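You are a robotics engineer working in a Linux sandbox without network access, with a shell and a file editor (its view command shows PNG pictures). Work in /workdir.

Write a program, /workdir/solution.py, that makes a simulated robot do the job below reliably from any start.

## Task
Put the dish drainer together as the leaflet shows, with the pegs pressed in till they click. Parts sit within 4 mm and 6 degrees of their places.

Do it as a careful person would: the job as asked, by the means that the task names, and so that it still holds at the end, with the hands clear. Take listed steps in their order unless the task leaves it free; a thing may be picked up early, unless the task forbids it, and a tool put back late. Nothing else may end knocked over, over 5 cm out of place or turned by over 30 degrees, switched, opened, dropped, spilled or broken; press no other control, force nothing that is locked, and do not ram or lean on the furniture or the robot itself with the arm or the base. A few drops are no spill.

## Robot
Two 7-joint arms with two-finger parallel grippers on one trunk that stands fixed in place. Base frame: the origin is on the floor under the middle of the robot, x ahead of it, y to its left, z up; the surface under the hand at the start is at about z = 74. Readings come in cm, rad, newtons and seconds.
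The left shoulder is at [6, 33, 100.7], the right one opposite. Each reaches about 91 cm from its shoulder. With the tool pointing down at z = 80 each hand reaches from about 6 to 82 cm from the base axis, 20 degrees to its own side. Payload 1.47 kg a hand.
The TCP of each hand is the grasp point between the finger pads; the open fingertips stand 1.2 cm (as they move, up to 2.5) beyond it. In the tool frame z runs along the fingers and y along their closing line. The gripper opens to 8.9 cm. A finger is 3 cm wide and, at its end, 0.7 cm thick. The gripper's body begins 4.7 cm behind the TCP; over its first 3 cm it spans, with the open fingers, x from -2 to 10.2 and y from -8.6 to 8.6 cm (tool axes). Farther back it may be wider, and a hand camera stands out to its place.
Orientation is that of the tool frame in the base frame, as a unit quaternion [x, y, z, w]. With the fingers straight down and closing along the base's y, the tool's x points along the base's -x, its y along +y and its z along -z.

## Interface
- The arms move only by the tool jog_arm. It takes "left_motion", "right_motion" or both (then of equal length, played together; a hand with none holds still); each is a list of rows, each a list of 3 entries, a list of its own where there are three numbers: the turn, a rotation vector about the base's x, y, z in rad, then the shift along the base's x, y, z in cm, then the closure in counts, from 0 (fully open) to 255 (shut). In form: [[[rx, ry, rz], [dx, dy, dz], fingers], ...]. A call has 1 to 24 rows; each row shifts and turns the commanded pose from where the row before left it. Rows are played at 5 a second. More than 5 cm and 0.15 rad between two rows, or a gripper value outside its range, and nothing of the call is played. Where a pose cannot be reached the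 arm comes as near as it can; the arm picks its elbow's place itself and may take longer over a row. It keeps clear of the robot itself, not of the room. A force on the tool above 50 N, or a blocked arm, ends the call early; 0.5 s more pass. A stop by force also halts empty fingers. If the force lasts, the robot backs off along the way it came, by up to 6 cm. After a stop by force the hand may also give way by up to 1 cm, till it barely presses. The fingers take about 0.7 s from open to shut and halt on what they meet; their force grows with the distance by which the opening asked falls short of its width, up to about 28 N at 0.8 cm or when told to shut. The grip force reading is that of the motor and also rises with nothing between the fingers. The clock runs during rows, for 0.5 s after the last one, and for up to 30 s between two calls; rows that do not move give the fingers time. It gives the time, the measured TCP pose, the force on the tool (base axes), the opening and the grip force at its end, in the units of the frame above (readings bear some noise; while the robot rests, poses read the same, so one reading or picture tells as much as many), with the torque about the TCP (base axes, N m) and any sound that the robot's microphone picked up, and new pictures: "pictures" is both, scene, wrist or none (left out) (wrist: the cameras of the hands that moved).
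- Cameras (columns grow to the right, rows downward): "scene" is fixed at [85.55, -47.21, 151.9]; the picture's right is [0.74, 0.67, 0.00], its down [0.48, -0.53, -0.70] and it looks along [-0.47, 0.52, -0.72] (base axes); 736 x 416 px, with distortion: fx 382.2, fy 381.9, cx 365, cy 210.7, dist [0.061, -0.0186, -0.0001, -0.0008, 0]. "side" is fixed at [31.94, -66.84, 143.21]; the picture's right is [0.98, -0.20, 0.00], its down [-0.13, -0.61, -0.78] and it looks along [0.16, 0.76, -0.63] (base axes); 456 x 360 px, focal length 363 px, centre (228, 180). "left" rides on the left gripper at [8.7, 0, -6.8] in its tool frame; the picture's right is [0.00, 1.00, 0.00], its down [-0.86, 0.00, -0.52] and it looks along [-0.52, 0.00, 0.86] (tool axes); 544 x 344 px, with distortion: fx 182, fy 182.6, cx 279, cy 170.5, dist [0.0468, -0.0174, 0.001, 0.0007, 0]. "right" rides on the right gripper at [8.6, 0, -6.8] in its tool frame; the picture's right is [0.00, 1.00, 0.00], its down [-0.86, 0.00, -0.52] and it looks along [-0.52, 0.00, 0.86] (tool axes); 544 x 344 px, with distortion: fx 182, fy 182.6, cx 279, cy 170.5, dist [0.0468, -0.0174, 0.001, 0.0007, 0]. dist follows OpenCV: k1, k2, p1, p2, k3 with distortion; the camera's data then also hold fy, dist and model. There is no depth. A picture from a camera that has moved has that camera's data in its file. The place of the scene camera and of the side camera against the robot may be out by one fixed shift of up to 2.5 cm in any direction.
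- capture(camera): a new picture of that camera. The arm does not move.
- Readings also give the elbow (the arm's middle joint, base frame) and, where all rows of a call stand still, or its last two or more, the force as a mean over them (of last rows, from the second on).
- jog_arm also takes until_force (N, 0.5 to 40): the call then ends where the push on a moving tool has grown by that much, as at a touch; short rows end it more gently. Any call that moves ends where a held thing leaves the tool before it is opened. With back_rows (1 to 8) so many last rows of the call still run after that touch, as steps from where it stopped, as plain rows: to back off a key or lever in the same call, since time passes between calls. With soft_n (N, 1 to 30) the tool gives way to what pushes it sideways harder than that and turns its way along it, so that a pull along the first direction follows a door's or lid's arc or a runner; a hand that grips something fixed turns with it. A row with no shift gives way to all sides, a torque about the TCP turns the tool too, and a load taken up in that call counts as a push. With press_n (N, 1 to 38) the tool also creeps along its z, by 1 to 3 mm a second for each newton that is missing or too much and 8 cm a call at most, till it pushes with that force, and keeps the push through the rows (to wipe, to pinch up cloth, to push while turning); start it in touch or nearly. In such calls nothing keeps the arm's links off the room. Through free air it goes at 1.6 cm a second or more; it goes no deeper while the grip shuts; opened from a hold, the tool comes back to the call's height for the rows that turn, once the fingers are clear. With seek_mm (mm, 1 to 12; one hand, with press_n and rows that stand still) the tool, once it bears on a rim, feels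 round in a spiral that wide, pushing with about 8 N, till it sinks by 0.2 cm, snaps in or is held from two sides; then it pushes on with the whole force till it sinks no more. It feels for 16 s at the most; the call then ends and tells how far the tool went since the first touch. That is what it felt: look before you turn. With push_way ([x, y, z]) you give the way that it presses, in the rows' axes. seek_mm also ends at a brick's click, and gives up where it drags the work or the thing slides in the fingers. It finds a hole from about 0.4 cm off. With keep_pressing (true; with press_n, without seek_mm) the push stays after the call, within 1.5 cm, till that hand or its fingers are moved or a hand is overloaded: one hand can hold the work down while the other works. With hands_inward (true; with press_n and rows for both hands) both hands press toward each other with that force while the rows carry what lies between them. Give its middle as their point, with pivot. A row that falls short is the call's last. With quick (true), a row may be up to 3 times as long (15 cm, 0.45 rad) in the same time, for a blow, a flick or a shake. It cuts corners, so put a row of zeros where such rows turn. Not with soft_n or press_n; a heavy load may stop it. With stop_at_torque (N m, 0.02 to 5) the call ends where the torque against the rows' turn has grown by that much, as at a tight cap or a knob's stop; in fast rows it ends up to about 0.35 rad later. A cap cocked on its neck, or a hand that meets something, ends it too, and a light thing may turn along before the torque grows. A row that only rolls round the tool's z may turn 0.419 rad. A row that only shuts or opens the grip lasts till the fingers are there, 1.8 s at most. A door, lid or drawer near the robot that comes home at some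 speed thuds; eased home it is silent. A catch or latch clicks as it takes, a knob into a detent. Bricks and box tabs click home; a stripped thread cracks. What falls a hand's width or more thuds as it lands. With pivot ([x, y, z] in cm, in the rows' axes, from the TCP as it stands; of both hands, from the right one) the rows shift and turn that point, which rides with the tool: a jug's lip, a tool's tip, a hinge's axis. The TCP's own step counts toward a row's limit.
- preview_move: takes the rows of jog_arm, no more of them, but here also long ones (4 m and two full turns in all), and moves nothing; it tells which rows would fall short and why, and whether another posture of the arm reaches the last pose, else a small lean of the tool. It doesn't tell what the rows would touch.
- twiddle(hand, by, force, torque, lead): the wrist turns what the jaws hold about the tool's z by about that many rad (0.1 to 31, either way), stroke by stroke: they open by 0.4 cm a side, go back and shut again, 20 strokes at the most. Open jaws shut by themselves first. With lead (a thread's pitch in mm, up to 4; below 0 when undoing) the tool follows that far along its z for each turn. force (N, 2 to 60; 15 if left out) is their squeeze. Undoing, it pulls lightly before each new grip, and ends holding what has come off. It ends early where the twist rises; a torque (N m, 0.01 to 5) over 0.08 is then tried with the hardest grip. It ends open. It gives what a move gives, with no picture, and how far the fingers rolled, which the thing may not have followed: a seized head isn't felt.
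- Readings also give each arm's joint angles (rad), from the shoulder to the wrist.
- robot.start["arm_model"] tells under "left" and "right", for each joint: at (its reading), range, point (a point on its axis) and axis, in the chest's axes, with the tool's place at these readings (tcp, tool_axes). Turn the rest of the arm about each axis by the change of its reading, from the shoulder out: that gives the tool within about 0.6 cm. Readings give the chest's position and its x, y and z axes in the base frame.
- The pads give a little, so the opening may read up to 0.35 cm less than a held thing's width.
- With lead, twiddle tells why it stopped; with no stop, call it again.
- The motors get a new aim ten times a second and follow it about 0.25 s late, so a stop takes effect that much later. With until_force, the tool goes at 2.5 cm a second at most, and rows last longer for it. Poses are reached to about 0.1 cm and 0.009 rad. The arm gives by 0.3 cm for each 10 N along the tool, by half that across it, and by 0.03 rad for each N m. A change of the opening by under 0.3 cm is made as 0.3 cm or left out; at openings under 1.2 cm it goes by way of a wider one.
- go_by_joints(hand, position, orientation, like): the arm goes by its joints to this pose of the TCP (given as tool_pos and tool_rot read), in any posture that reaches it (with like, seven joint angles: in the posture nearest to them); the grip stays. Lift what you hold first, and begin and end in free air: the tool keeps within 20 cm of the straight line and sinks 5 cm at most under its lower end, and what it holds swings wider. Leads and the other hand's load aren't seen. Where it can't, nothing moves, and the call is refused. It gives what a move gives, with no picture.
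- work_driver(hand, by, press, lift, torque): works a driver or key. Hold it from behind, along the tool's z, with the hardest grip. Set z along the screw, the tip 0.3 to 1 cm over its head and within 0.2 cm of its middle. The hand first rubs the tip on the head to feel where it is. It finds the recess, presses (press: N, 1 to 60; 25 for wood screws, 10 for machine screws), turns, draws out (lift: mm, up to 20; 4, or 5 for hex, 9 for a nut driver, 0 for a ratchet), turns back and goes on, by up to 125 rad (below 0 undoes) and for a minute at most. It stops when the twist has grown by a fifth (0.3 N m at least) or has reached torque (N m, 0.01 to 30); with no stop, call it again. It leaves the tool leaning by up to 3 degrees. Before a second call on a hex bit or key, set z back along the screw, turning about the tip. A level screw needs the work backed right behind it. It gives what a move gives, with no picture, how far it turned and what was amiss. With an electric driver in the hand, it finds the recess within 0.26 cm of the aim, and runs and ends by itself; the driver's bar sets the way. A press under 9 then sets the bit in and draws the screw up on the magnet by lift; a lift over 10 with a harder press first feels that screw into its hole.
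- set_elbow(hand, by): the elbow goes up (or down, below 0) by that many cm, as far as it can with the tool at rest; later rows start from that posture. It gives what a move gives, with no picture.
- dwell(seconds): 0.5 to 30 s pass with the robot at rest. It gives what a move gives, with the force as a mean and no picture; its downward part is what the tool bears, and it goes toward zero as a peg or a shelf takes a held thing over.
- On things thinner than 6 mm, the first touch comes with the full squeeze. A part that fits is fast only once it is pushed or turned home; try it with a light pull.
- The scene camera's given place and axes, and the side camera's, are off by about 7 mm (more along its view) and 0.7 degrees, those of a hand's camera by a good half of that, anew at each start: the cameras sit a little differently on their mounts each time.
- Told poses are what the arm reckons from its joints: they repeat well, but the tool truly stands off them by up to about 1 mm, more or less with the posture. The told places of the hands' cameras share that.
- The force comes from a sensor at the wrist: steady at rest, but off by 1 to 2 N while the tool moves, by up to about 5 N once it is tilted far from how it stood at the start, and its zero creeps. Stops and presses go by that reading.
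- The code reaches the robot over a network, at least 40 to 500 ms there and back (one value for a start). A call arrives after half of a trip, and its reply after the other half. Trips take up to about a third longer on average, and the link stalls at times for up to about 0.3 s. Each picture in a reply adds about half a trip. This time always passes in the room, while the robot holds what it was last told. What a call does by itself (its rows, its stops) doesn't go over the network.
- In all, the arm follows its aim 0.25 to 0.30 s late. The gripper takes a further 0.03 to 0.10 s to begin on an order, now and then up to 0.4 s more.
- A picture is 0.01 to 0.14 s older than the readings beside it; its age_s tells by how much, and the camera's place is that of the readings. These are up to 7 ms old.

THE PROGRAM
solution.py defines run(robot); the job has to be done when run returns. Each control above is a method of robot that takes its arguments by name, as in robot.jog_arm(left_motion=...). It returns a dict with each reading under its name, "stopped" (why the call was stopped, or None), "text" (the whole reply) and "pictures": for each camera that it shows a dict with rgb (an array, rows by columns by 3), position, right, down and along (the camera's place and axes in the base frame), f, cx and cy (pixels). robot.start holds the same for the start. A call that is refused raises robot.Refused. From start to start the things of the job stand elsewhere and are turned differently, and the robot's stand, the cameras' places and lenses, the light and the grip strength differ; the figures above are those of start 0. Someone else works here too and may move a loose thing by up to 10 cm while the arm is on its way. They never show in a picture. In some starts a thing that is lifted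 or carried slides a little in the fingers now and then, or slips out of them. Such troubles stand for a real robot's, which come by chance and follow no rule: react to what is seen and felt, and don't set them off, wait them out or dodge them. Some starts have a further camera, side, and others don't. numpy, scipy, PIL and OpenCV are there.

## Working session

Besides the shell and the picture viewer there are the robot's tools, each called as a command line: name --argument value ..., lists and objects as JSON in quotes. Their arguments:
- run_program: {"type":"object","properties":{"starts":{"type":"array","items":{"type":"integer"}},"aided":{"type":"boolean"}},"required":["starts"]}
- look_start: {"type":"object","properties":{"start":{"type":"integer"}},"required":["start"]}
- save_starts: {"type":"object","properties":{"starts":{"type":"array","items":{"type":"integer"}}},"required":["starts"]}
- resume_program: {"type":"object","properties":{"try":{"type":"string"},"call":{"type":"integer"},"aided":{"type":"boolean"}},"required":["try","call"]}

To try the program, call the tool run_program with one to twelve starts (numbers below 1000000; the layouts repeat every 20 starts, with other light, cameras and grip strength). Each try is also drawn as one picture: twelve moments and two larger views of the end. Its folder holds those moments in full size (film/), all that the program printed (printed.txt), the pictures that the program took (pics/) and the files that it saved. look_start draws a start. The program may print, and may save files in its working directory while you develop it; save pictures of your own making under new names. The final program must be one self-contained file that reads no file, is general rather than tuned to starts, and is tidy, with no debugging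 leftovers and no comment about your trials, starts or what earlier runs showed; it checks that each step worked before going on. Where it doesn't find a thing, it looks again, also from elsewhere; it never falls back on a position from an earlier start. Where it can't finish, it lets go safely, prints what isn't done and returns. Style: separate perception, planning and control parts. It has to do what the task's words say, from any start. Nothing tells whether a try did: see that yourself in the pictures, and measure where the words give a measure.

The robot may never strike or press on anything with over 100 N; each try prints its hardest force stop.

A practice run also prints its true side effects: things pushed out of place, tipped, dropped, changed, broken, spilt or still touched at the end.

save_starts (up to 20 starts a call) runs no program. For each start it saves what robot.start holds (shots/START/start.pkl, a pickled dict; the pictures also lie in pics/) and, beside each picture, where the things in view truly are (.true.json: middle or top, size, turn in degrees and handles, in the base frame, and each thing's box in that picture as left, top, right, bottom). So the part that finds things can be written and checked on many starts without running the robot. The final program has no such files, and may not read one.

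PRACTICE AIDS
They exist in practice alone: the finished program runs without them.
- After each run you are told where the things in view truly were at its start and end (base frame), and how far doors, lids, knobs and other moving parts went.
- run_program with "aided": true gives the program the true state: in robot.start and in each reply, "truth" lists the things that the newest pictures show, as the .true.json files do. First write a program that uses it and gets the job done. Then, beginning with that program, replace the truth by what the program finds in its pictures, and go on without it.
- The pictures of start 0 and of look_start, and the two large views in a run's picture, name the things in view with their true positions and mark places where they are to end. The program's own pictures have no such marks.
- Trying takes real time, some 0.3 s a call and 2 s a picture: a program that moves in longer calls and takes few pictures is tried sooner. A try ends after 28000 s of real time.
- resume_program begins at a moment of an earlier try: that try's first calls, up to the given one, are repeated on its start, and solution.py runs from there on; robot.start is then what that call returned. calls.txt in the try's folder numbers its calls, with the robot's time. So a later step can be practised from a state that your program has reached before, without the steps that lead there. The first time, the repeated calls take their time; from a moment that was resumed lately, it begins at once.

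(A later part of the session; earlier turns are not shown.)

```bash
cd /workdir && sed -n 341,670p src/c_perception.py
```

```text
    """A chrome wire shows as a strip, as wide as the wire, in which the picture is restless and has the colour of metal."""
    wire = kind.pieces[0]
    keep = view.shows(carry(pose, wire), cloud, 0.6) & (wire[:, 2] > above)
    tangents = np.gradient(view.project(carry(pose, wire)), axis=0)
    scale = view.scale(carry(pose, wire))
    keep &= norm(tangents, axis=1) > 0.1 * scale
    points, normals, scale = wire[keep], square_to(tangents[keep]), scale[keep, None]
    pixels, half, reaches = view.project(carry(pose, points)), WIRE_RADIUS * scale, np.maximum(reach * scale, 1.5)
    slack = math.ceil(reaches.max(initial=1) / STEP) + 1
    side = math.ceil((half.max(initial=1) + 4) / STEP)
    ticks = np.arange(-slack - side, slack + side + 1) * STEP
    colours = profiles_across(view, view.rgb, pixels, normals, ticks)
    change = norm(np.gradient(colours, STEP, axis=1), axis=2) / (20 + colours.mean(axis=2))
    beyond = abs(np.arange(-side, side + 1) * STEP) - half
    inside, rim, beside = (weights / weights.sum(axis=1, keepdims=True)
                           for weights in (ramp(beyond, 0.5, -0.5), np.exp(-beyond ** 2 / 1.2), np.exp(-(beyond - 2.8) ** 2 / 1.2)))
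    cues = ((change / (change + 0.05), rim - beside), (profiles_across(view, view.shade("metal"), pixels, normals, ticks), 0.15 * (inside - beside)))
    worth = sum(np.einsum("nok,nk->no", np.lib.stride_tricks.sliding_window_view(rows, 2 * side + 1, axis=1), weights) for rows, weights in cues)
    worth *= view.sample(view.free, pixels[:, None] + ticks[side:-side, None] * normals[:, None])
    offsets = abs(ticks[side:-side])
    best = (worth * ramp(offsets / reaches, 4.0, 0) * (offsets <= reaches)).argmax(axis=1)
    near = abs(np.arange(worth.shape[1]) - best[:, None]) <= 2
    found = np.where(worth[np.arange(len(best)), best] > 0.1, (peaks(np.where(near, worth, 0)) - slack) * STEP, np.nan)
    return Marks(view, points, pixels + found[:, None] * normals, normals, 1.0)


def part_marks(view, kind, pose, reach, cloud=None, above=-1.0):
    """Marks on a part, leaving out its foot up to the height `above`."""
    if kind in HOOPS:
        return wire_marks(view, kind, pose, reach, cloud, max(above, 0.1))
    points, normals = outline(view, kind, pose)
    seen = view.shows(carry(pose, points), cloud, 0.4) & (points[:, 2] > above)
    return edge_marks(view, pose, points[seen], normals[seen], reach, None if kind is DIVIDER else "green", 1.0)


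def fit_part(views, kind, pose, pivot, spread, reaches, cloud=None, above=-1.0):
    """Fits a part's pose. `spread` is how far it may turn about, and shift along, the axes of the frame `pivot` in it."""
    def sight(pivot_pose, reach):
        marks = [part_marks(view, kind, pivot_pose @ inv(pivot), reach, cloud, above) for view in views]
        for mark in marks:
            mark.points = carry(inv(pivot), mark.points)
        return marks

    fit = adjust(pose @ pivot, sight, spread, reaches)
    fit.pose = fit.pose @ inv(pivot)
    return fit


def likelier(expected, *others):
    """The fit near the expected pose, unless another one is clearly better."""
    best = max(others, key=lambda fit: fit.matched * fit.share)
    return best if best.matched * best.share > 1.4 * expected.matched * expected.share + 3 else expected


def fit_upright(views, kind, pose, cloud):
    """Fits a part that stands in its holder or its seat, where it can lean, and slide along a slot."""
    above = {PEG: 1.7, DIVIDER: 3.0}.get(kind, kind.size[2] - 2.6 if kind in HOOPS else 0.2)
    spread = np.array((0.015, 0.015, 0.001, 0.08, 0.08, 0.03) if kind is PEG else (0.015, 0.003, 0.006, 0.08, 0.08, 0.03))
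    wide = spread * ((5, 5, 1, 1, 1, 1) if kind is PEG else (5, 1, 1, 8, 1, 1))
    return likelier(fit_part(views, kind, pose, np.eye(4), spread, (0.5, 0.25), cloud, above),
                    fit_part(views, kind, pose, np.eye(4), wide, (1.3, 0.9, 0.5, 0.25), cloud, above))


def fit_free(views, world, kind, pose, cloud, reaches=(1.2, 0.6, 0.3)):
    """Fits a part that rests freely, in whatever attitude."""
    pivot = shift(*kind.middle)
    fit = fit_part(views, kind, pose, pivot, (0.1, 0.1, 0.2, 0.8, 0.8, 0.5), reaches, cloud)
    floor = world.floor(carry(fit.pose, kind.cloud[kind.cloud[:, 2] == 0] * 0.9))
    if kind in (CUP, SPOUT) and tilt_of(fit.pose) < 4 and abs(fit.pose[2, 3] - floor.max()) < 0.5:
        x, y, _ = carry(fit.pose, kind.middle)
        flat = fit_part(views, kind, upright(x, y, floor.max(), yaw_of(fit.pose)), pivot, (0.001, 0.001, 0.1, 0.5, 0.5, 0.01), (0.3, 0.2), cloud)
        if flat.share > 0.85 * fit.share:
            return flat
    return fit


def offset_between(kind, a, b):
    """The farthest that any point of a part lies apart in two poses."""
    return distances(carry(a, kind.core), carry(b, kind.core)).max() if kind is PEG else norm(carry(a, kind.core) - carry(b, kind.core), axis=1).max()


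def fit_in_hand(own, others, kind, held, pivot, cloud):
    """Fits a part's pose in the tool frame, in which the views are given too.

    The hand's own view tells small errors best. A slide between the pads shows only from the side, in the other views.
    """
    rolls = kind in HOOPS
    spread = np.array((0.012 if rolls else 0.003, 0.012, 0.003, 0.06, 0.05, 0.05))
    expected = fit_part([own], kind, held, pivot, spread, (0.25, 0.2), cloud)
    if not others and expected.share > 0.5:
        return expected
    wide = spread * (10 if rolls else 1, 10, 1, 10, 1, 10)

    def fits_from(changes):
        return [fit_part([own, *others], kind, held @ pivot @ change @ inv(pivot), pivot, wide, reaches, cloud)
                for change in changes for reaches in ((1.3, 0.8, 0.5, 0.3, 0.2), (0.4, 0.3, 0.2))]

    fits = fits_from([np.eye(4)])
    if max(fit.share for fit in fits) < 0.7:
        fits += fits_from([shift(x, 0, z) for x, z in ((1, 0), (-1, 0), (0, 1), (0, -1))] + [turn("y", pitch) for pitch in (12, -12, 24, -24)]
                          + [turn("x", roll) for roll in range(-70, 71, 10) if rolls])
    best = max(fits, key=lambda fit: fit.matched * fit.share)
    unmoved = fit_part([own, *others], kind, expected.pose, pivot, spread / 3, (0.2,), cloud)
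    dbg_fits(held, kind, expected, unmoved, best)  #DBG
    clearly_better = best.share > max(0.55, unmoved.share + 0.13) and best.matched > unmoved.matched + 4
    return best if clearly_better and offset_between(kind, best.pose, expected.pose) > 0.2 else expected


# ----------------------------------------------------------------------------- searching the table

class Survey:
    """What some views show over an area of the table, as level maps, in which to search for shapes."""

    def __init__(self, views, table, low, high, step, margin):
        self.views, self.table, self.step, self.margin = views, table, step, math.ceil(margin / step)
        self.low = np.array(low, float) - self.margin * step
        self.shape = tuple(np.ceil((np.array(high) - low) / step).astype(int) + 2 * self.margin + 1)
        self.cells = self.low + step * np.moveaxis(np.indices(self.shape), 0, -1)
        self.maps = {}

    def level(self, shade, height):
        """From -1 to 1: how much the views agree on the shade there. A green thing has to show in all of them."""
        if (shade, height) not in self.maps:
            points = np.dstack([self.cells, np.full(self.shape, self.table + height)])
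            pixels = [view.project(points) for view in self.views]
            seen = np.array([view.sample(view.free, at) > 0.99 for view, at in zip(self.views, pixels)])
            values = np.array([view.sample(view.shade(shade), at) for view, at in zip(self.views, pixels)])
            count = seen.sum(axis=0)
            mean = (values * seen).sum(axis=0) / np.maximum(count, 1)
            if shade == "green":
                mean = np.where(count > 1, 0.3 * mean + 0.7 * np.where(seen, values, 1).min(axis=0), 0)
            self.maps[shade, height] = np.where(count > 0, 2 * mean - 1, 0).astype(np.float32)
        return self.maps[shade, height]

    def search(self, probes, yaws, count=1, apart=5.0):
        """The best (score, pose) for a shape given as (shade, points, weight); the poses' z is the table's."""
        size = np.array(self.shape) - 2 * self.margin
        scores = np.zeros((len(yaws), *size), np.float32)
        for (shade, points, weight), (score, yaw) in itertools.product(probes, zip(scores, yaws)):
            for i, j, k in np.rint(carry(turn("z", yaw), points) / self.step).astype(int) + (self.margin, self.margin, 0):
                score += weight / len(points) * self.level(shade, k * self.step)[i:i + size[0], j:j + size[1]]
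        cells, found = self.cells[self.margin:-self.margin, self.margin:-self.margin], []
        for _ in range(count):
            k, i, j = np.unravel_index(scores.argmax(), scores.shape)
            found.append((float(scores[k, i, j]), upright(*cells[i, j], self.table, yaws[k])))
            scores[:, norm(cells - cells[i, j], axis=2) < apart] = -9
        return found


def learn_table(views, table):
    """Sets the camera's table colour: the commonest one in the work area."""
    points = grid(span(WORK_AREA[0][0], WORK_AREA[1][0], 1), span(WORK_AREA[0][1], WORK_AREA[1][1], 1), (table,))
    colours = np.concatenate([view.sample(cv2.blur(np.dstack([view.hue, view.grey]), (3, 3)), view.project(points[view.shows(points)]))
                              for view in views])
    counts, edges = np.histogramdd(colours[:, :2], bins=60, range=[(-0.6, 0.6)] * 2)
    peak = np.unravel_index(ndimage.gaussian_filter(counts, 1.0).argmax(), counts.shape)
    commonest = np.array([edge[k] + 0.01 for edge, k in zip(edges, peak)])
    views[0].camera.table = np.median(colours[norm(colours[:, :2] - commonest, axis=1) < 0.05], axis=0)


def rectangle_probes(shade, half, height):
    def band(offset, z):
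        return rectangle_marks((0, 0), np.add(half, offset), z, 0.5, 2.0)[:, 0]

    inside = np.r_[band(-1.0, height), band(-3.5, height), band(-7.0, height)]
    return [(shade, inside, 1.0), (shade, band(1.5, height), -0.5), ("table", band(1.5, height), 0.3)]


def find_rectangles(survey, shade, half, height, count):
    found = survey.search(rectangle_probes(shade, half, height), range(-90, 90, 3), count, apart=18)
    dbg('rect', shade, [(round(score, 2), pose[:2, 3], round(yaw_of(pose))) for score, pose in found])  #DBG
    return [pose for score, pose in found if score > 0.75]


def find_leaflet(views, table):
    """The pose of the leaflet's foot, or None."""
    def rows(lengths, across):
        return np.array([(0.59 * s, y, 0.81 * s) for s in lengths for y in across])

    probes = [("paper", rows((1.2, 3.7, 7.4, 12.3), span(-20, 20, 2)), 1.0), ("paper", rows((1.2, 3.7, 7.4, 12.3), (-23, 23)), -0.3),
              ("paper", grid((-1.5,), span(-20, 20, 2), (0,)), -0.5), ("paper", rows((1.2,), span(-20, 20, 2)), 0.5)]
    (score, pose), = Survey(views, table, (45, -40), (95, 45), 1.0, 25).search(probes, range(-45, 46, 3))
    dbg('leaflet', score, pose[:2, 3], yaw_of(pose))  #DBG
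    return pose if score > 0.8 else None


def orient_base(views, pose):
    """The empty base's pose from that of its rectangle: its bores tell which way round it stands."""
    fits = [adjust(pose @ turn("z", angle), lambda at, reach: [bore_marks(view, at, range(len(BORES)), reach) for view in views],
                   (0.002, 0.002, 0.05, 1.0, 1.0, 0.3), (1.5, 1.0, 0.6)) for angle in (0, 180)]
    dbg('orient', [(fit.matched, fit.sought) for fit in fits])  #DBG
    return max(fits, key=lambda fit: fit.matched).pose


def presence(views, kind, pose):
    """From 0 to 1: how clearly the views show the part standing in its holder at `pose`."""
    if kind not in HOOPS:
        fit = fit_part(views, kind, pose, np.eye(4), (0.01, 0.01, 0.001, 0.08, 0.08, 0.03), (0.4, 0.25), above=3.0)
        return fit.share * (fit.matched > 15)
    bar = carry(pose, kind.pieces[0][kind.pieces[0][:, 2] > kind.size[2] - 0.6])
    values = np.concatenate([view.sample(view.shade("metal"), view.project(bar[view.shows(bar)])) for view in views])
    return values.sum() / max(len(values), 15)


def parts_in_holders(views, board, kinds, holders):
    """The parts that stand in the given holders of a board."""
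    parts = []
    for holder in holders:
        guesses = [(kind, board @ holder @ turn(axis, lean), 0.1 * bool(lean)) for kind in kinds
                   for axis, lean in (("x", 0), ("x", 4), ("x", -4), ("y", 4), ("y", -4))[:5 if kind is PEG else 3]]
        evidence = [presence(views, kind, pose) - doubt for kind, pose, doubt in guesses]
        dbg(' holder', [kind.name for kind in kinds], np.array(evidence))  #DBG
        if max(evidence) > 0.5:
            parts.append(Part(*guesses[np.argmax(evidence)][:2], in_holder=True))
    return parts


def find_free(views, world, kind, centre, radius):
    """The cup or the spout where it stands within `radius` of `centre`: a Fit, or None."""
    half = np.array(kind.size[:2]) / 2 if kind is CUP else np.array([2.7, 1.7])
    heights = (2.0, 4.0, 6.0, 8.0) if kind is CUP else (1.0, 2.0)

    def band(offset):
        return np.concatenate([rectangle_marks((0, 0), half + offset, z, 0.3, 1.2)[:, 0] for z in heights])

    survey = Survey(views, world.table, centre - radius, centre + radius, 0.5, 9)
    known = [part for part in world.parts if part.kind is not kind]
    cloud, fits = world.obstacles([part for part in world.parts if part not in known]), []
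    for score, pose in survey.search([("green", band(-0.5), 1.0), ("green", band(1.3), -0.7)], range(0, 180, 10), 6, apart=3):
        taken = any(norm(carry(part.pose, part.kind.middle)[:2] - pose[:2, 3]) < part.kind.size[1] / 2 + 1.2 for part in known)
        if score > 0.2 and not taken and len(fits) < 4:
            pose[2, 3] = world.floor(pose[None, :3, 3])[0]
            fits += [fit_free(views, world, kind, pose @ turn("z", angle), cloud, (1.6, 1.2, 0.8, 0.5, 0.3))
                     for angle in ((0,) if kind is CUP else (0, 180))]
            dbg(' free', kind.name, round(score, 2), pose[:2, 3], [(f.matched, f.sought, round(tilt_of(f.pose))) for f in fits[-2:]])  #DBG
    fits = [fit for fit in fits if fit.share > 0.5 and fit.matched > 40]
    return max(fits, key=lambda fit: fit.share, default=None)


class Volume:
    """From 0 to 1, how much some views agree on a shade, throughout the space over a piece of the table."""
    STEP = 0.3

    def __init__(self, views, world, shade, centre, radius):
        self.low = np.r_[centre[:2] - radius, world.table - 0.6]
        shape = np.ceil(np.array([2 * radius, 2 * radius, PARTS_HEIGHT + 2]) / self.STEP).astype(int)
        self.cells = (self.low + self.STEP * np.moveaxis(np.indices(shape), 0, -1)).reshape(-1, 3)
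        votes, voters = np.zeros((2, len(self.cells)))
        for view in views:
            u, v = np.clip(np.rint(view.project(self.cells)), 0, np.array(view.free.shape[::-1]) - 1).astype(int).T
            votes += (view.shade(shade) * view.free)[v, u]
            voters += view.free[v, u]
        barred = self.cells[:, 2] < world.floor(self.cells) - 0.2
        if world.leaflet is not None:
            x, y, z = carry(inv(world.leaflet), self.cells).T
            barred |= (x > 0.73 * z) & (abs(y) < 22)
        self.barred = np.pad(barred.reshape(shape)[1:-1, 1:-1, 1:-1], 1, constant_values=True)
        self.values = (((votes + 0.3) / (voters + 0.8)) ** 2).reshape(shape).astype(np.float32) * ~self.barred

    def mean(self, values, matrices, origins, points):
        """The mean of the values at some points, for each of many poses."""
        places = (matrices @ points.T.astype(np.float32) + (origins - self.low).astype(np.float32)[:, :, None]) / self.STEP + 0.5
        i, j, k = (np.clip(places[:, axis].astype(np.int32), 0, size - 1) for axis, size in enumerate(values.shape))
        return values[i, j, k].mean(axis=1)

    def search(self, kind, count):
        """Distinct poses in which the part fills the shade best, found by random trial and improvement."""
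        random = np.random.default_rng(0)
        core = kind.core - kind.middle
        halo = grid(*(span(low - 1.2, high + 1.2, 0.4) for low, high in zip(core.min(axis=0), core.max(axis=0))))
        halo = halo[abs(distances(halo, core) - 1.05) < 0.15]
        if kind is CUP:
            halo = halo[np.any(abs(halo) > np.array(kind.size) / 2, axis=1)]
        odds = self.values.ravel().astype(float) ** 4
        matrices = Rotation.random(120000, random).as_matrix().astype(np.float32)
        origins = (self.cells[random.choice(len(odds), len(matrices), p=odds / odds.sum())]
                   - np.einsum("nij,nj->ni", matrices, random.choice(core, len(matrices))))
        for blur, keep, probes in ((0.7, 2000, 24), (0.4, 400, 48), (0.15, 120, 160)):
            values = ndimage.gaussian_filter(self.values, blur / self.STEP)
            allowed = np.where(self.barred, -1, values)
            inside, outside = (points[np.linspace(0, len(points) - 1, probes).astype(int)] for points in (core, halo))

            def worth(*poses):
                return self.mean(allowed, *poses, inside) - self.mean(values, *poses, outside)

            best = np.argsort(-worth(matrices, origins))[:keep]
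            matrices, origins = matrices[best], origins[best]
            scores = worth(matrices, origins)
            for _ in range(60):
                swings, steps = random.normal(size=(2, keep, 3)) * blur * random.uniform(0.1, 1.2, (keep, 1))
                tried = Rotation.from_rotvec(swings / 4).as_matrix().astype(np.float32) @ matrices, origins + steps
                new = worth(*tried)
                better = new > scores
                matrices[better], origins[better], scores[better] = tried[0][better], tried[1][better], new[better]
        found = []
        for k in np.argsort(-scores):
            pose = frame(Rotation.from_matrix(matrices[k]).as_matrix(), origins[k]) @ shift(*-kind.middle)
            if all(distances(carry(pose, kind.core), carry(other, kind.core)).max() > 0.9 for other in found):
                found.append(pose)
        return found[:count]


def upended(kind, pose):
    return pose @ shift(z=kind.size[2]) @ turn("x", 180)


def mouth_contrast(views, pose):
    """How much darker than its rim the cup's top is: far above 0 if the mouth is there, far below if it isn't, 0 if unseen."""
    top = CUP.size[2]
    rim, inside = (carry(pose, rectangle_marks((0, 0), half, top, 0.6, 0.5)[:, 0]) for half in ((4.36, 2.66), (3.7, 2.0)))
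    contrasts = [view.sample(view.grey, view.project(rim)).mean() - view.sample(view.grey, view.project(inside)).mean() - 0.35
                 for view in views if unit(carry(inv(pose), view.eye) - top * UP)[2] > 0.3 and view.shows(rim).mean() > 0.8]
    return np.median(contrasts) if contrasts else 0.0


def find_anyhow(views, world, kind, centre, radius):
    """The best Fit for a part that lies in whatever attitude within `radius` of `centre`."""
    leaflet = [] if world.leaflet is None else carry(world.leaflet, LEAFLET_TILES)
    views = [view.without(world.lookalikes(kind)).without_solids(leaflet) for view in views]
    poses = Volume(views, world, kind.shade, centre, radius).search(kind, 6)
    if kind in (PEG, SPOUT):
        poses += [upended(kind, pose) for pose in poses[:3]]
    fits = [fit_free(views, world, kind, pose, world.obstacles(), (0.7, 0.4, 0.25)) for pose in poses]
    best = max(fits, key=lambda fit: fit.share * min(fit.matched, 120))
    if kind is CUP:
        best.pose = max(best.pose, upended(kind, best.pose), key=lambda pose: mouth_contrast(views, pose))
    dbg(' anyhow', kind.name, [(f.matched, f.sought) for f in fits], brief(kind, best.pose))  #DBG
    return best
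```

```bash
cd /workdir && cat src/e_control.py dev/hooks.py dev/off.py dev/lg.sh
```

```text
# ========================================================================================= control

ROWS_PER_CALL = 24
SHUT = 255
GRIP_TOLERANCE = 0.22       # between the opening and the width of what is held


class Trouble(Exception):
    """A step didn't work out; the text says how."""


class Slip(Trouble):
    """A part has left the fingers."""

    def __init__(self, kind, place):
        super().__init__(f"the {kind.name} slipped out of the fingers")
        self.place = place


class Link:
    """The robot and its latest readings."""

    def __init__(self, robot):
        self.robot, self.readings, self.arms = robot, robot.start, []

    def call(self, control, **arguments):
        """Returns why the call was stopped, or None."""
        try:
            self.readings = getattr(self.robot, control)(**arguments)
        except self.robot.Refused as refusal:
            raise Trouble(f"the robot refused a move: {refusal}")
        dbg_call(self, control, arguments)  #DBG
        for arm in self.arms:
            if arm.load and arm.opening < arm.hold.width - GRIP_TOLERANCE:
                lost, arm.load = arm.load, None
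                raise Slip(lost, carry(arm.pose @ arm.held, lost.middle))
        return self.readings["stopped"]


class Arm(Kinematics):
    """One arm with its gripper and its camera."""

    def __init__(self, link, hand):
        super().__init__(link.robot.start, hand)
        self.link, self.hand = link, hand
        self.camera = Camera()
        self.closure = 0
        self.load, self.hold = None, None       # the Kind of part that the hand holds, and its Hold
        self.parked = False
        link.arms.append(self)

    def reading(self, name):
        return np.array(self.link.readings[f"{self.hand}_{name}"], float)

    @property
    def other(self):
        return next(arm for arm in self.link.arms if arm is not self)

    @property
    def pose(self):
        return frame(Rotation.from_quat(self.reading("tool_rot")).as_matrix(), self.reading("tool_pos"))

    @property
    def joints(self):
        return self.reading("joint angles")

    @property
    def opening(self):
        return float(self.reading("opening"))

    @property
    def held(self):
        """The load's pose in the tool frame."""
        return inv(self.hold.tool_in_part)

    @property
    def body(self):
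        return hand_body(self.opening, self.load, self.load and self.held)

    def jog(self, steps, **options):
        """Plays (turn, shift) steps. Returns why they were stopped, or None."""
        rows = [[np.asarray(swing, float).tolist(), np.asarray(step, float).tolist(), self.closure] for swing, step in steps]
        for first in range(0, len(rows), ROWS_PER_CALL):
            stopped = self.link.call("jog_arm", **{f"{self.hand}_motion": rows[first:first + ROWS_PER_CALL]}, **options)
            if stopped:
                return stopped
        return None

    def follow(self, poses, **options):
        return self.jog([(rotvec(b @ inv(a)), b[:3, 3] - a[:3, 3]) for a, b in zip([self.pose] + poses, poses)], **options)

    def slide(self, vector, step=4.5, **options):
        """Shifts the tool without turning it."""
        count = max(1, math.ceil(norm(vector) / step))
        return self.jog([(np.zeros(3), np.asarray(vector) / count)] * count, **options)

    def wait(self, rows=1, **options):
        return self.jog([(np.zeros(3), np.zeros(3))] * rows, **options)

    def travel(self, goal, terrain):
        """Goes to the goal over the terrain, feeling its way on the last stretch down. True if it got there."""
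        body, self.parked = self.body, False
        for _ in range(3):
            if abs(self.joints[2]) > 0.5 and terrain.lift(self.pose, body) == 0:
                self.link.call("set_elbow", hand=self.hand, by=30)
            self.follow(route(self, terrain, self.pose, self.joints, goal, body))
            above = self.pose
            if norm((above - goal)[:2, 3]) > 3 or angle_between(above, goal) > 8:
                continue
            if gap(above, goal) > 0.3 and self.follow(straight(above, goal, 1.5), until_force=6):
                self.follow(straight(self.pose, above))
                raise Trouble(f"the {self.hand} hand met something on its way down")
            if gap(self.pose, goal) < 0.4 and angle_between(self.pose, goal) < 1.5:
                return True
        dbg('  short', self.hand, goal[:3, 3], self.pose[:3, 3], angle_between(self.pose, goal), self.joints)  #DBG
        return False

    def settle(self, goal, point=(0, 0, 0), tolerance=0.035):
        """Brings a point of the tool frame exactly over where it is at the goal. False if something is in the way."""
        for _ in range(3):
            if angle_between(self.pose, goal) < 0.45 and gap(self.pose, goal) < 1.0:
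                break
            if self.follow(straight(self.pose, goal, 0.8), until_force=5):
                return False
        for _ in range(6):
            error = carry(goal, point) - carry(self.pose, point)
            if norm(error[:2]) < tolerance:
                break
            if self.slide(error + (0.15 * UP if norm(error) < 0.13 else 0), until_force=5):
                return False
        return True

    def feel_down(self, depth, force=3.0, step=0.2):
        """Sinks by `depth`, or till the tool meets something. True if it met something."""
        return self.slide(-depth * UP, step, until_force=force) is not None

    def seek(self):
        """Feels round on a rim for the way in."""
        self.wait(2, press_n=9, seek_mm=5, push_way=(-UP).tolist())

    def open_to(self, opening):
        self.load = None
        self.closure = int(np.clip(round(SHUT * (1 - opening / FULL_OPENING)), 0, SHUT))
        self.wait()

    def grip(self, kind, hold, opening):
        """Shuts the fingers on a part; if they don't meet it as they should, they go back to `opening`."""
        self.open_to(0)
        dbg(' grip', self.opening, self.reading('gripper_force'), self.reading('contact_force'))  #DBG
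        if abs(self.opening - hold.width) > GRIP_TOLERANCE:
            self.open_to(opening)
            raise Trouble(f"the fingers missed the {kind.name}")
        self.load, self.hold = kind, hold

    def back_off(self, distance):
        self.slide(-distance * self.pose[:3, 2], 1.5)

    def look(self):
        picture = self.link.robot.capture(camera=self.hand)["pictures"][self.hand]
        dbg_shot(self, picture)  #DBG
        return View(picture, self.pose, self.opening, self.camera)

import pickle,traceback,io
np.set_printoptions(precision=2,suppress=True,linewidth=220)
D=dict(tag='',step='',shots=[],truth=[],all={},calls=0,t=0,log=[],echo=False,early=[])
def dbg(*a):
    s=' '.join(str(round(float(x),3) if isinstance(x,(float,np.floating)) else x) for x in a); D['log'].append(s)
    if D['echo']: print(s)
def tag(t): D['tag']=t
def dbg_call(link,control,arguments):
    D['calls']+=1; r=link.readings; D['t']=r['time']
    if r.get('heard'): dbg('  HEARD',r['heard'],'call',D['calls'],D['tag'])
    if r['stopped'] and 'as much as was asked' not in r['stopped']: dbg('  STOP',D['calls'],D['tag'],r['stopped'][:230],r['left_opening'],r['right_opening'],r['left_tool_pos'],r['right_tool_pos'])
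def snap():
    w=D.get('world')
    return w and dict(base=w.base,hoop_board=w.hoop_board,cup_board=w.cup_board,leaflet=w.leaflet,parts=[(p.kind.name,p.pose,p.seat,p.in_holder) for p in w.parts])
def dbg_shot(arm,p):
    D['calls']+=1; q={k:v for k,v in p.items() if k!='rgb'}; q['png']=cv2.imencode('.png',p['rgb'])[1].tobytes()
    D['shots'].append(dict(tag=D['step']+D['tag'],hand=arm.hand,pic=q,truth=D['truth'],tool=arm.pose,opening=arm.opening,held=arm.held if arm.load else None,kind=arm.load and arm.load.name,call=D['calls'],world=snap(),mount=arm.camera.mount.copy(),cast=arm.camera.cast.copy(),tab=arm.camera.table.copy(),drop=D.get('drop')))
    if D['tag'] in('over','calib','board','rebase','search'): D['early'].extend(D['truth'])
    for t in D['truth']:
        if t['name'] not in KN or t['name'] in('cutlery cup','drain spout'):
            o=D['all'].get(t['name']); c=np.array(t.get('centre') or t.get('top') or [0,0,0])
            if o is not None and norm(o[0]-c)>0.8 and not (arm.load and KN.get(t['name'],[0])[0] is arm.load) and not o[1]: dbg('  MOVED',t['name'],o[0],c,t.get('yaw'),t.get('tilt'),D['step']+D['tag'],'call',D['calls'])
            D['all'][t['name']]=(c,bool(arm.load and KN.get(t['name'],[0])[0] is arm.load))
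def true_of(kind,pose):
    c=[t for t in D['truth'] if t['name'] in KN and KN[t['name']][0] is kind]; mid=carry(pose,kind.middle)
    return min(c,key=lambda t:norm(np.array(t['centre'])-mid)) if c else None
def brief(kind,pose):
    t=true_of(kind,pose)
    if t is None: return 'T-'
    d=np.array(t['centre'])-carry(pose,kind.middle); per=360 if kind is SPOUT else 180
    return f"T d={(d@pose[:3,:3]).round(2)} yaw={0 if kind is PEG else (t['yaw']+KN[t['name']][1]-yaw_of(pose)+per/2)%per-per/2:.1f} tilt={t.get('tilt')}/{tilt_of(pose):.1f}"+(' BAD' if norm(d)>0.35 else '')
def dbg_base(pose):
    for t in D['truth']:
        if t['name']=='drainer base': return f"T d={((np.array(t['centre'][:2])-pose[:2,3])@pose[:2,:2]).round(2)} yaw={(t['yaw']-yaw_of(pose)+180)%360-180:.1f}"
    return ''
def dbg_world(w):
    D['world']=w
    D['truth']=D['early'][::-1]; D['early']=[]; dbg('WORLD t',D['t'],len(w.parts),'base',dbg_base(w.base))
    for p in w.parts:
        if p.seat is None: dbg('  ',p.kind.name,p.pose[:3,3],brief(p.kind,p.pose))
    if D['truth'] and w.leaflet is not None:
        t=world_from(D['truth']).leaflet; dbg('   leaflet',None if t is None else (inv(t)@w.leaflet)[:2,3])
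def dbg_part(s,part,fit): dbg(s,D['tag'],fit.matched,fit.sought,carry(inv(part.pose)@fit.pose,part.kind.middle)-part.kind.middle,brief(part.kind,fit.pose))
def dbg_fits(held,k,*fits):
    D['fits']=' '.join(f"| {f.matched}/{f.sought} {carry(inv(held)@f.pose,k.middle)-k.middle} {np.degrees(rotvec(inv(held)@f.pose))[:2].round(1)}" for f in fits)
def dbg_hand(giver,plan):
    dbg('== hand over to',plan.arm.hand,f"cost {plan.cost:.1f} fitting {plan.hold.fitting} w {plan.hold.width} at {plan.hold.point} leans {180-tilt_of(plan.target@giver.hold.tool_in_part):.0f} {180-tilt_of(plan.target@plan.hold.tool_in_part):.0f} call {D['calls']}")
def dbg_held(arm,fit):
    dbg(' held',D['tag'],round(arm.opening,2),'prior',brief(arm.load,arm.pose@arm.held),D.pop('fits',f'{fit.matched}/{fit.sought}'),'->',brief(arm.load,arm.pose@fit.pose))
def dbg_step(job,part,plan):
    D['step']=f"{len(job.world.seated())}{part.kind.name[:3]}_"
    dbg('==',D['step'],plan.arm.hand,f"cost {plan.cost:.1f} lean {180-tilt_of(part.pose@plan.hold.tool_in_part):.0f} w {plan.hold.width} at {plan.hold.point} fitting {plan.hold.fitting} aside {plan.target is not None} t {D['t']} call {D['calls']}")
def dbg_in(arm,target,what):
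    dbg(' in',np.array(what),(inv(target)@arm.pose@arm.held)[:3,3],'call',D['calls'])
def dbg_trouble(job,trouble): dbg('TROUBLE',D['step']+D['tag'],trouble,'call',D['calls']); D['step']+='R'
class Spy:
    def __init__(s,r): s.r=r; s.start=r.start; s.Refused=r.Refused
    def __getattr__(s,n): return getattr(s.r,n)
    def capture(s,**k):
        r=s.r.capture(**k); D['truth']=r.get('truth') or []; return r
_run=run
def run(robot):
    try: _run(Spy(robot))
    except Exception: dbg(traceback.format_exc()); raise
    finally:
        dbg('END t',D['t'],'calls',D['calls'],'pics',len(D['shots']))
        pickle.dump(D['shots'],open('shots.pkl','wb')); open('log.txt','w').write('\n'.join(D['log'])+'\n')
import sys,time; sys.path.insert(0,'/workdir/dev')
from sh import *
exec(''.join(open('/workdir/'+f).read() for f in ['src/a_geom.py','src/b_kit.py','src/c_perception.py','src/d_plan.py','src/e_control.py','src/f_job.py','dev/truthworld.py','dev/hooks.py']))
np.set_printoptions(precision=3,suppress=True,linewidth=200)
D['echo']=True
CAM={'left':Camera(),'right':Camera()}
def view(s):
    v=View(s['pic'],s['tool'],s['opening'],CAM[s['hand']]); v.s=s; return v
def setup(sh):
    B={}
    for h in CAM:
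        CAM[h]=Camera(); learn_table([view(s) for s in sh if s['tag']=='over' and s['hand']==h],74)
        vs=[view(s) for s in sh if s['tag']=='calib' and s['hand']==h]; B[h]=calibrate(vs,tbase(vs[0].s))
    return B
def show(v,marks,pose,size=150,sc=3):
    u=v.project(carry(pose,marks.points)) if len(marks.points) else v.project(pose[:3,3][None]); im=draw(v,u,(255,0,0),sc=sc); draw(v,marks.pixels,(0,255,255),im,sc)
    c=((u.min(0)+u.max(0))/2*sc).astype(int); return cv2.getRectSubPix(im,(size*sc,size*sc),(float(c[0]),float(c[1])))
def tbase(s):
    t=[t for t in s['truth'] if t['name']=='drainer base'][0]; return upright(*t['centre'][:2],74,t['yaw'])
def draw(v,pts,col,im=None,sc=3,box=None):
    if im is None: im=cv2.resize(v.s['pic']['rgb'],None,fx=sc,fy=sc,interpolation=cv2.INTER_CUBIC)
    for u in pts:
        if np.isfinite(u).all() and abs(u).max()<5000: cv2.circle(im,(int((u[0]+0.5)*sc*4),int((u[1]+0.5)*sc*4)),4,col,-1,cv2.LINE_AA,2)
    return im
def old(run):
    out=[]
    for s in pickle.load(open(f'/workdir/runs/{run:03d}_start0/shots.pkl','rb')):
        h=s['cam']; r=s['read']; out.append(dict(tag=s['tag'],hand=h,pic=s['pic'],truth=s['truth'],tool=frame(Rotation.from_quat(r[h+'_tool_rot']).as_matrix(),r[h+'_tool_pos']),opening=r[h+'_opening']))
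    return out

KINDS={k.name:k for k,_ in STEPS}
def view2(s):
    v=View(s['pic'],s['tool'],s['opening'],Camera(s['mount'],s['cast'],s['tab'],True)); v.s=s; return v
def world_of(s):
    d=dict(s['world']); d['parts']=[Part(KINDS[n],p,seat,h) for n,p,seat,h in d['parts']]; return World(unknown=0,**d)
#!/bin/bash
# usage: lg.sh RUN START  -- condensed log
cut -c1-${W:-200} /workdir/runs/$(printf %03d $1)_start$2/log.txt | grep -E "${3:-==|TROUBLE|STOP|HEARD|MOVED|BAD|STUCK|UNSEAT|short|END|WORLD|anyhow|offered|floor|way out|Error|line}"
```

```bash
cd /workdir && sed -n 1,330p src/d_plan.py
```

```text
# ======================================================================================== planning

FINGERS_DOWN = frame(np.diag([1.0, -1.0, -1.0]))
STRAIGHT_ELBOW = 0.8            # the elbow joint stays bent by more than this
WRIST_ROLL_LIMIT = 2.7
VIEW_AIM = 13.0                 # what is looked at lies this many degrees above the picture's middle


def tool_down(azimuth, lean=0.0):
    """Fingers down with the camera on the side of `azimuth`; `lean` swings the fingertips to that side."""
    return turn("z", azimuth) @ turn("y", -lean) @ FINGERS_DOWN


def looking_at(target, distance, azimuth, off):
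    """The tool pose whose camera sees the target above the fingers, from `off` degrees off the vertical."""
    camera = np.asarray(target, float) + distance * (turn("z", azimuth) @ turn("y", off))[:3, 2]
    tool = tool_down(azimuth, CAMERA_LEAN - VIEW_AIM - off)
    return shift(*(camera - tool[:3, :3] @ CAMERA_IN_TOOL)) @ tool


class Kinematics:
    """One arm's joints, for judging reach and for turning the wrist the way round that it can go."""

    def __init__(self, start, hand):
        model = start["arm_model"][hand]
        chest = frame(np.array(start["chest axes"]).T, start["chest position"])
        self.home, self.limits = np.array(model["at"]), np.array(model["range"])
        self.points, self.axes = carry(chest, model["point"]), np.array(model["axis"]) @ chest[:3, :3].T
        self.axes /= norm(self.axes, axis=1)[:, None]
        self.tool = chest @ frame(np.array(model["tool_axes"]).T, model["tcp"])
        self.shoulder = self.points[0]
        self.side = math.copysign(1, self.shoulder[1])

    def forward(self, joints):
        """The tool's pose, and a point and the direction of each joint's axis."""
        matrix, origin, points, axes = np.eye(3), np.zeros(3), [], []
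        for point, axis, angle in zip(self.points, self.axes, joints - self.home):
            points.append(matrix @ point + origin)
            axes.append(matrix @ axis)
            step = rotation(axes[-1] * angle)
            matrix, origin = step @ matrix, step @ (origin - points[-1]) + points[-1]
        return frame(matrix, origin) @ self.tool, np.array(points), np.array(axes)

    def figure(self, joints, opening):
        """Points on the hand and on the arm from the elbow on."""
        return np.r_[carry(self.forward(joints)[0], hand_cloud(opening)[::7]), self.forearm(joints)]

    def forearm(self, joints):
        points = self.forward(joints)[1]
        middles = np.r_[np.linspace(points[3], points[5], 8), (points[5:6] + points[6:7]) / 2]
        return (middles[:, None] + 6 * np.r_[np.eye(3), -np.eye(3)]).reshape(-1, 3)

    def bearing(self, point):
        return math.degrees(math.atan2(point[1] - self.shoulder[1], point[0] - self.shoulder[0]))

    def solve(self, goal):
        """Joint angles for the goal with the elbow up, or None."""
        joints = np.array([math.radians(self.bearing(goal[:3, 3])) * self.axes[0][2], 0.2, 0, 1.8, 0, 1.1, 0])
        pose, _, axes = self.forward(joints)
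        joints[6] = math.atan2(axes[6] @ np.cross(pose[:3, 0], goal[:3, 0]), pose[:3, 0] @ goal[:3, 0])
        free = [0, 1, 3, 4, 5, 6]
        for _ in range(25):
            pose, points, axes = self.forward(joints)
            error = np.r_[goal[:3, 3] - pose[:3, 3], 30 * rotvec(goal @ inv(pose))]
            if norm(error) < 0.03:
                joints[6] = (joints[6] + math.pi) % (2 * math.pi) - math.pi
                return joints
            jacobian = np.c_[np.cross(axes, pose[:3, 3] - points), 30 * axes].T[:, free]
            step = np.linalg.solve(jacobian.T @ jacobian + np.eye(6), jacobian.T @ error)
            joints[free] += step / max(1, abs(step).max() / 0.4)
        return None

    def allows(self, joints):
        return (joints is not None and joints[3] > STRAIGHT_ELBOW and joints[5] > 0.15
                and np.all(joints > self.limits[:, 0] + 0.1) and np.all(joints < self.limits[:, 1] - 0.1))

    def reaches(self, goal):
        return self.allows(self.solve(goal))

    def strain(self, goal, terrain=None):
        """0 for a comfortable pose, more near the arm's limits; infinite beyond them, or if the forearm meets the terrain."""
        joints = self.solve(goal)
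        if not self.allows(joints) or abs(joints[6]) > WRIST_ROLL_LIMIT or terrain and terrain.lift(np.eye(4), self.forearm(joints)):
            return math.inf
        return 2 * max(0, 1.1 - joints[3]) + max(0, abs(joints[6]) - 1.8) + max(0, 0.4 - joints[5])

    def path(self, start, joints, goal):
        """Poses along the straight line to the goal, each within one row's reach of the one before."""
        target = self.solve(goal)

        def attitude(t):
            if target is None:
                return rotation(t * rotvec(goal @ inv(start))) @ start[:3, :3]
            return rotation((1 - t) * slack) @ self.forward(joints + t * (target - joints))[0][:3, :3]

        slack = rotvec(start @ inv(self.forward(joints)[0]))
        probes = [attitude(t) for t in np.linspace(0, 1, 21)]
        sweep = 20 * max(norm(rotvec(b @ a.T)) for a, b in zip(probes, probes[1:]))
        count = max(1, math.ceil(sweep / 0.13), math.ceil(gap(start, goal) / 4))
        return [frame(attitude(t), start[:3, 3] + t * (goal[:3, 3] - start[:3, 3]))
                for t in np.linspace(0, 1, count + 1)[1:-1]] + [goal]


def room_for(kind, pose, obstacles):
    """The least room beside a part that is let down to `pose`."""
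    half = np.array(kind.size) / 2
    column = np.array([[(-half[0], -half[1], 0.3), (half[0], half[1], 30)]])
    return box_distance(carry(inv(pose), obstacles), column).min()


class Terrain:
    """A height map of the table and of what stands on it, widened by a margin, for moves through the air."""
    ORIGIN, SHAPE = np.array([-10.0, -110.0]), (140, 220)

    def __init__(self, world, but=(), margin=3):
        points = world.obstacles(but)
        heights = np.full(self.SHAPE, world.table + max(BOARD_TOP, world.unknown))
        if world.base is not None and world.unknown <= PARTS_HEIGHT:
            heights[self.cells(carry(world.base, grid(span(-16, 16, 0.5), span(-10.5, 10.5, 0.5), (0,))))] = world.table + BASE_RIM
        np.maximum.at(heights, self.cells(points), points[:, 2])
        self.heights = ndimage.maximum_filter(heights, size=2 * margin + 1)
        self.ceiling = world.table + PARTS_HEIGHT + 1.0

    def cells(self, points):
        return tuple(np.clip(np.rint(points[:, :2] - self.ORIGIN).astype(int), 0, np.array(self.SHAPE) - 1).T)

    def lift(self, tool, body, spare=1.5):
        """How much higher the tool has to be for `body` (points in the tool frame) to pass over everything."""
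        points = carry(tool, body)
        return max(0.0, (self.heights[self.cells(points)] + spare - points[:, 2]).max())

    def hover(self, tool, body):
        return raised(tool, self.lift(tool, body))

    def cruise(self, arm, tool, body):
        """The tool raised, as far as the arm reaches, till it would pass over any part, wherever that has been put."""
        low = self.hover(tool, body)
        for rise in np.arange(self.ceiling - carry(low, body)[:, 2].min(), 0, -2.0):
            if arm.reaches(raised(low, rise)):
                return raised(low, rise)
        return low


def hand_body(opening, kind=None, part_in_tool=None):
    """Points on the hand and on what it holds, in the tool frame."""
    body = np.concatenate([grid(*box.T) for box in gripper_boxes(opening)] + [WRIST_SWEEP])
    return body if kind is None else np.r_[body, carry(part_in_tool, kind.cloud[::3])]


def route(arm, terrain, start, joints, goal, body):
    """Poses that lead from start, straight up and then over the terrain, to above the goal."""
    level = [start] + arm.path(start, joints, goal)
    far = abs(carry(start, body) - carry(goal, body))[:, :2].max() > 6
    heights = np.array([(terrain.cruise(arm, pose, body) if far else terrain.hover(pose, body))[2, 3] for pose in level])
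    for k in range(1, len(level) - 1):
        if arm.reaches(raised(level[k], min(heights[:k].max(), heights[k + 1:].max()) - level[k][2, 3])):
            heights[k] = max(heights[k], min(heights[:k].max(), heights[k + 1:].max()))
    corners = [start] + [raised(pose, z - pose[2, 3]) for pose, z in zip(level, heights)]
    poses = []
    for a, b in zip(corners, corners[1:]):
        if gap(a, b) > 0.05 or angle_between(a, b) > 0.05:
            poses += straight(a, b)
    return poses


def straight(a, b, step=4.5):
    count = max(1, math.ceil(gap(a, b) / step), math.ceil(angle_between(a, b) / 8.2))
    swing = rotvec(b @ inv(a))
    return [frame(rotation(t * swing) @ a[:3, :3], a[:3, 3] + t * (b[:3, 3] - a[:3, 3]))
            for t in np.linspace(0, 1, count + 1)[1:]]


@dataclass
class Hold:
    """A way to hold a part."""
    tool_in_part: np.ndarray
    point: np.ndarray           # of the part, between the pads
    width: float                # of the part there
    cost: float
    fitting: bool               # the part can be put into its seat when it is held so
    head_on: bool = False       # the hand comes and goes along its fingers, and not from above

    @property
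    def release(self):
        """The opening that lets go."""
        return self.width + 1.2

    def way(self, pose):
        """Along which the open hand leaves the part at `pose`."""
        _, closing, fingers = (pose @ self.tool_in_part)[:3, :3].T
        return -fingers if self.head_on else unit(UP - closing[2] * closing)

    def pivot(self, kind):
        """The frame in the part about which it can turn between the pads: y along their closing line, x along a hoop's wire."""
        across, closing, _ = self.tool_in_part[:3, :3].T
        if kind in HOOPS:
            across = unit(np.cross(closing, np.cross(np.eye(3)[0 if self.point[2] == kind.hold[2] else 2], closing)))
        return frame(np.c_[across, closing, np.cross(across, closing)], self.point)


@dataclass
class Transfer:
    arm: Kinematics
    hold: Hold
    opening: float              # of the fingers on their way to the part
    target: np.ndarray          # where the part is to go, or to be handed over
    cost: float


LEANS = (0, 10, -10, 20, -20, 30, -30, 38, -38)
HOOP_ROLLS = {20: 0.0, -20: 0.0, 30: 0.6, -30: 0.6, 10: 0.6, -10: 0.6, 0: 1.2}    # a rolled hoop shows its legs to the camera
TIP_ROOM = 0.16                 # kept under the fingertips till they feel their way down


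def seat_holds(kind):
    """The ways to hold a part for fitting it, the cheapest first."""
    found = []
    rolls = HOOP_ROLLS if kind in HOOPS else {0: 0.0}
    for side, roll, lean, (rank, depth) in itertools.product(kind.turns if kind is PEG else (0, 180), rolls, LEANS, enumerate(kind.depths)):
        point, cost = np.array(kind.hold, float), 0.3 * rank + rolls[roll] + (lean / 20) ** 2
        if kind is SPOUT:       # a finger that leans outward has to keep off the base's rim
            point[0] += 1.5 * max(0, tool_down(side, lean)[0, 2])
            cost += 0.4 * (side == 0)
        tool = shift(*point) @ turn("x", roll) @ tool_down(side, lean) @ shift(z=depth - fingertip(kind.width))
        found.append(Hold(tool, point, kind.width, cost, fitting=True))
    return sorted(found, key=lambda hold: hold.cost)


def pinch_tool(level, lean, depth, width):
    """A tool pose that leans from the frame `level`, with its pads' deepest corner `depth` past that frame's origin.

    Also gives how far that origin lies inside the pads.
    """
    sine, cosine = abs(math.sin(math.radians(lean))), math.cos(math.radians(lean))
    inward = min(1.5, depth / (2 * sine)) if lean else 1.5
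    inside = (depth - inward * sine) / cosine
    return level @ turn("y", lean) @ shift(math.copysign(1.5 - inward, lean), 0, inside - fingertip(width)), inside


def any_holds(kind, down, tips_over_floor=lambda tool, width: math.inf):
    """The ways to get hold of a part anyhow, the fingers pointing more or less along `down`; the cheapest first."""
    found = []
    for point, axis, width in kind.pinches:
        closings = [axis]
        if kind.rod:
            square = unit(np.cross(axis, down + 1e-3))
            closings = [rotation(axis * math.radians(roll)) @ square for roll in (0, 18, -18, 36, -36)]
        for closing, sign in itertools.product(closings, (1, -1)):
            slope = math.degrees(math.asin(min(1, abs(closing @ down))))
            if slope > 40:
                continue
            fingers = unit(down - (down @ closing) * closing)
            level = frame(np.c_[np.cross(sign * closing, fingers), sign * closing, fingers], point)
            for lean, depth in itertools.product((0, 15, -15, 30, -30, 45, -45, 57, -57), (1.5, 0.7)):
                lack = TIP_ROOM + 0.01 - tips_over_floor(pinch_tool(level, lean, depth, width)[0], width)
                if depth > 1 and lack > 0.8:
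                    continue
                depth -= max(0, lack) / math.cos(math.radians(slope))
                if depth < (0.3 if lean or slope > 6 else -0.06):
                    continue
                tool, inside = pinch_tool(level, lean, depth, width)
                cost = (0.5 + (lean / 25) ** 2 + (slope / 20) ** 2 + max(0, 1 - inside) + (width in (WALL, SPOUT.size[0]))
                        + 0.1 * norm(np.cross(point - kind.middle, down)))
                found += [Hold(tool, point, width, cost + 0.1 * head_on, False, head_on) for head_on in ((False, True) if lean else (True,))]
    return sorted(found, key=lambda hold: hold.cost)


def room_on_way(points, tool, opening, way, length=12.0):
    """The least distance between the points and the hand, at `tool` and on the straight way there from `length` along `way`."""
    boxes, room = gripper_boxes(opening), 2.0
    local, step = carry(inv(tool), points[norm(points - carry(tool, (0, 0, -8)), axis=1) < 24]), way @ tool[:3, :3]
    for along in np.arange(0, length + 0.1, 1.5):
        near = local - along * step
        near = near[np.all((near > (-8.5, -11, -34)) & (near < (13, 11, 4.5)), axis=1)]
        room = min(room, box_distance(near, boxes).min(initial=room))
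    return room


@functools.cache
def underside(opening):
    """The points of the hand that can come nearest to the table."""
    boxes = gripper_boxes(opening)
    return np.concatenate([grid(span(*x, 0.5), y, z) for x, y, z in boxes[[0, 1, 8, 9, -1]].transpose(0, 2, 1)])


def over_floor(world, tool, opening):
    """The least height of the hand over the surfaces under it."""
    points = carry(tool, underside(opening))
    return (points[:, 2] - world.floor(points, 0.4)).min()


def clearance(world, obstacles, tool, opening, way=UP):
    """The least room that the hand has at `tool` and on its way there."""
    return min(over_floor(world, tool, opening) + 0.3, room_on_way(obstacles, tool, opening, way))


def alike(kind, pose):
    """The poses in which a part looks as it does in this one."""
    return [pose @ turn("z", angle) for angle in kind.turns]


class Planner:
    """Chooses hands, holds and places for the parts."""

    def __init__(self, world, arms):
        self.world, self.arms = world, arms
        self.setbacks, self.random = 0, np.random.default_rng(0)

    def whim(self):
        """A random cost that grows with each setback, so that a plan that has failed isn't just repeated."""
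        return self.setbacks * self.random.random()

    def strain(self, arm, terrain, kind, pose, hold):
        tool = pose @ hold.tool_in_part
        low = arm.strain(tool, terrain)
        if low == math.inf:
            return low
        return low + arm.strain(terrain.hover(tool, hand_body(hold.width, kind, inv(hold.tool_in_part))))

    def holds_on(self, part):
        """The ways to get hold of a part as it lies."""
        return any_holds(part.kind, -UP @ part.pose[:3, :3],
                         lambda tool, width: min(over_floor(self.world, part.pose @ tool, width + spare) for spare in (0, 1.4)))

    def picks(self, part, holds, ignore=()):
        """The Transfers, still without a target, that can take the part up, in the order of the holds."""
        obstacles, terrain = self.world.obstacles([part, *ignore]), Terrain(self.world, [part, *ignore])
        arms = [arm for arm in self.arms.values() if norm(part.pose[:2, 3] - arm.shoulder[:2]) < 85]
        own = carry(part.pose, part.kind.cloud)
        for hold in holds:
```

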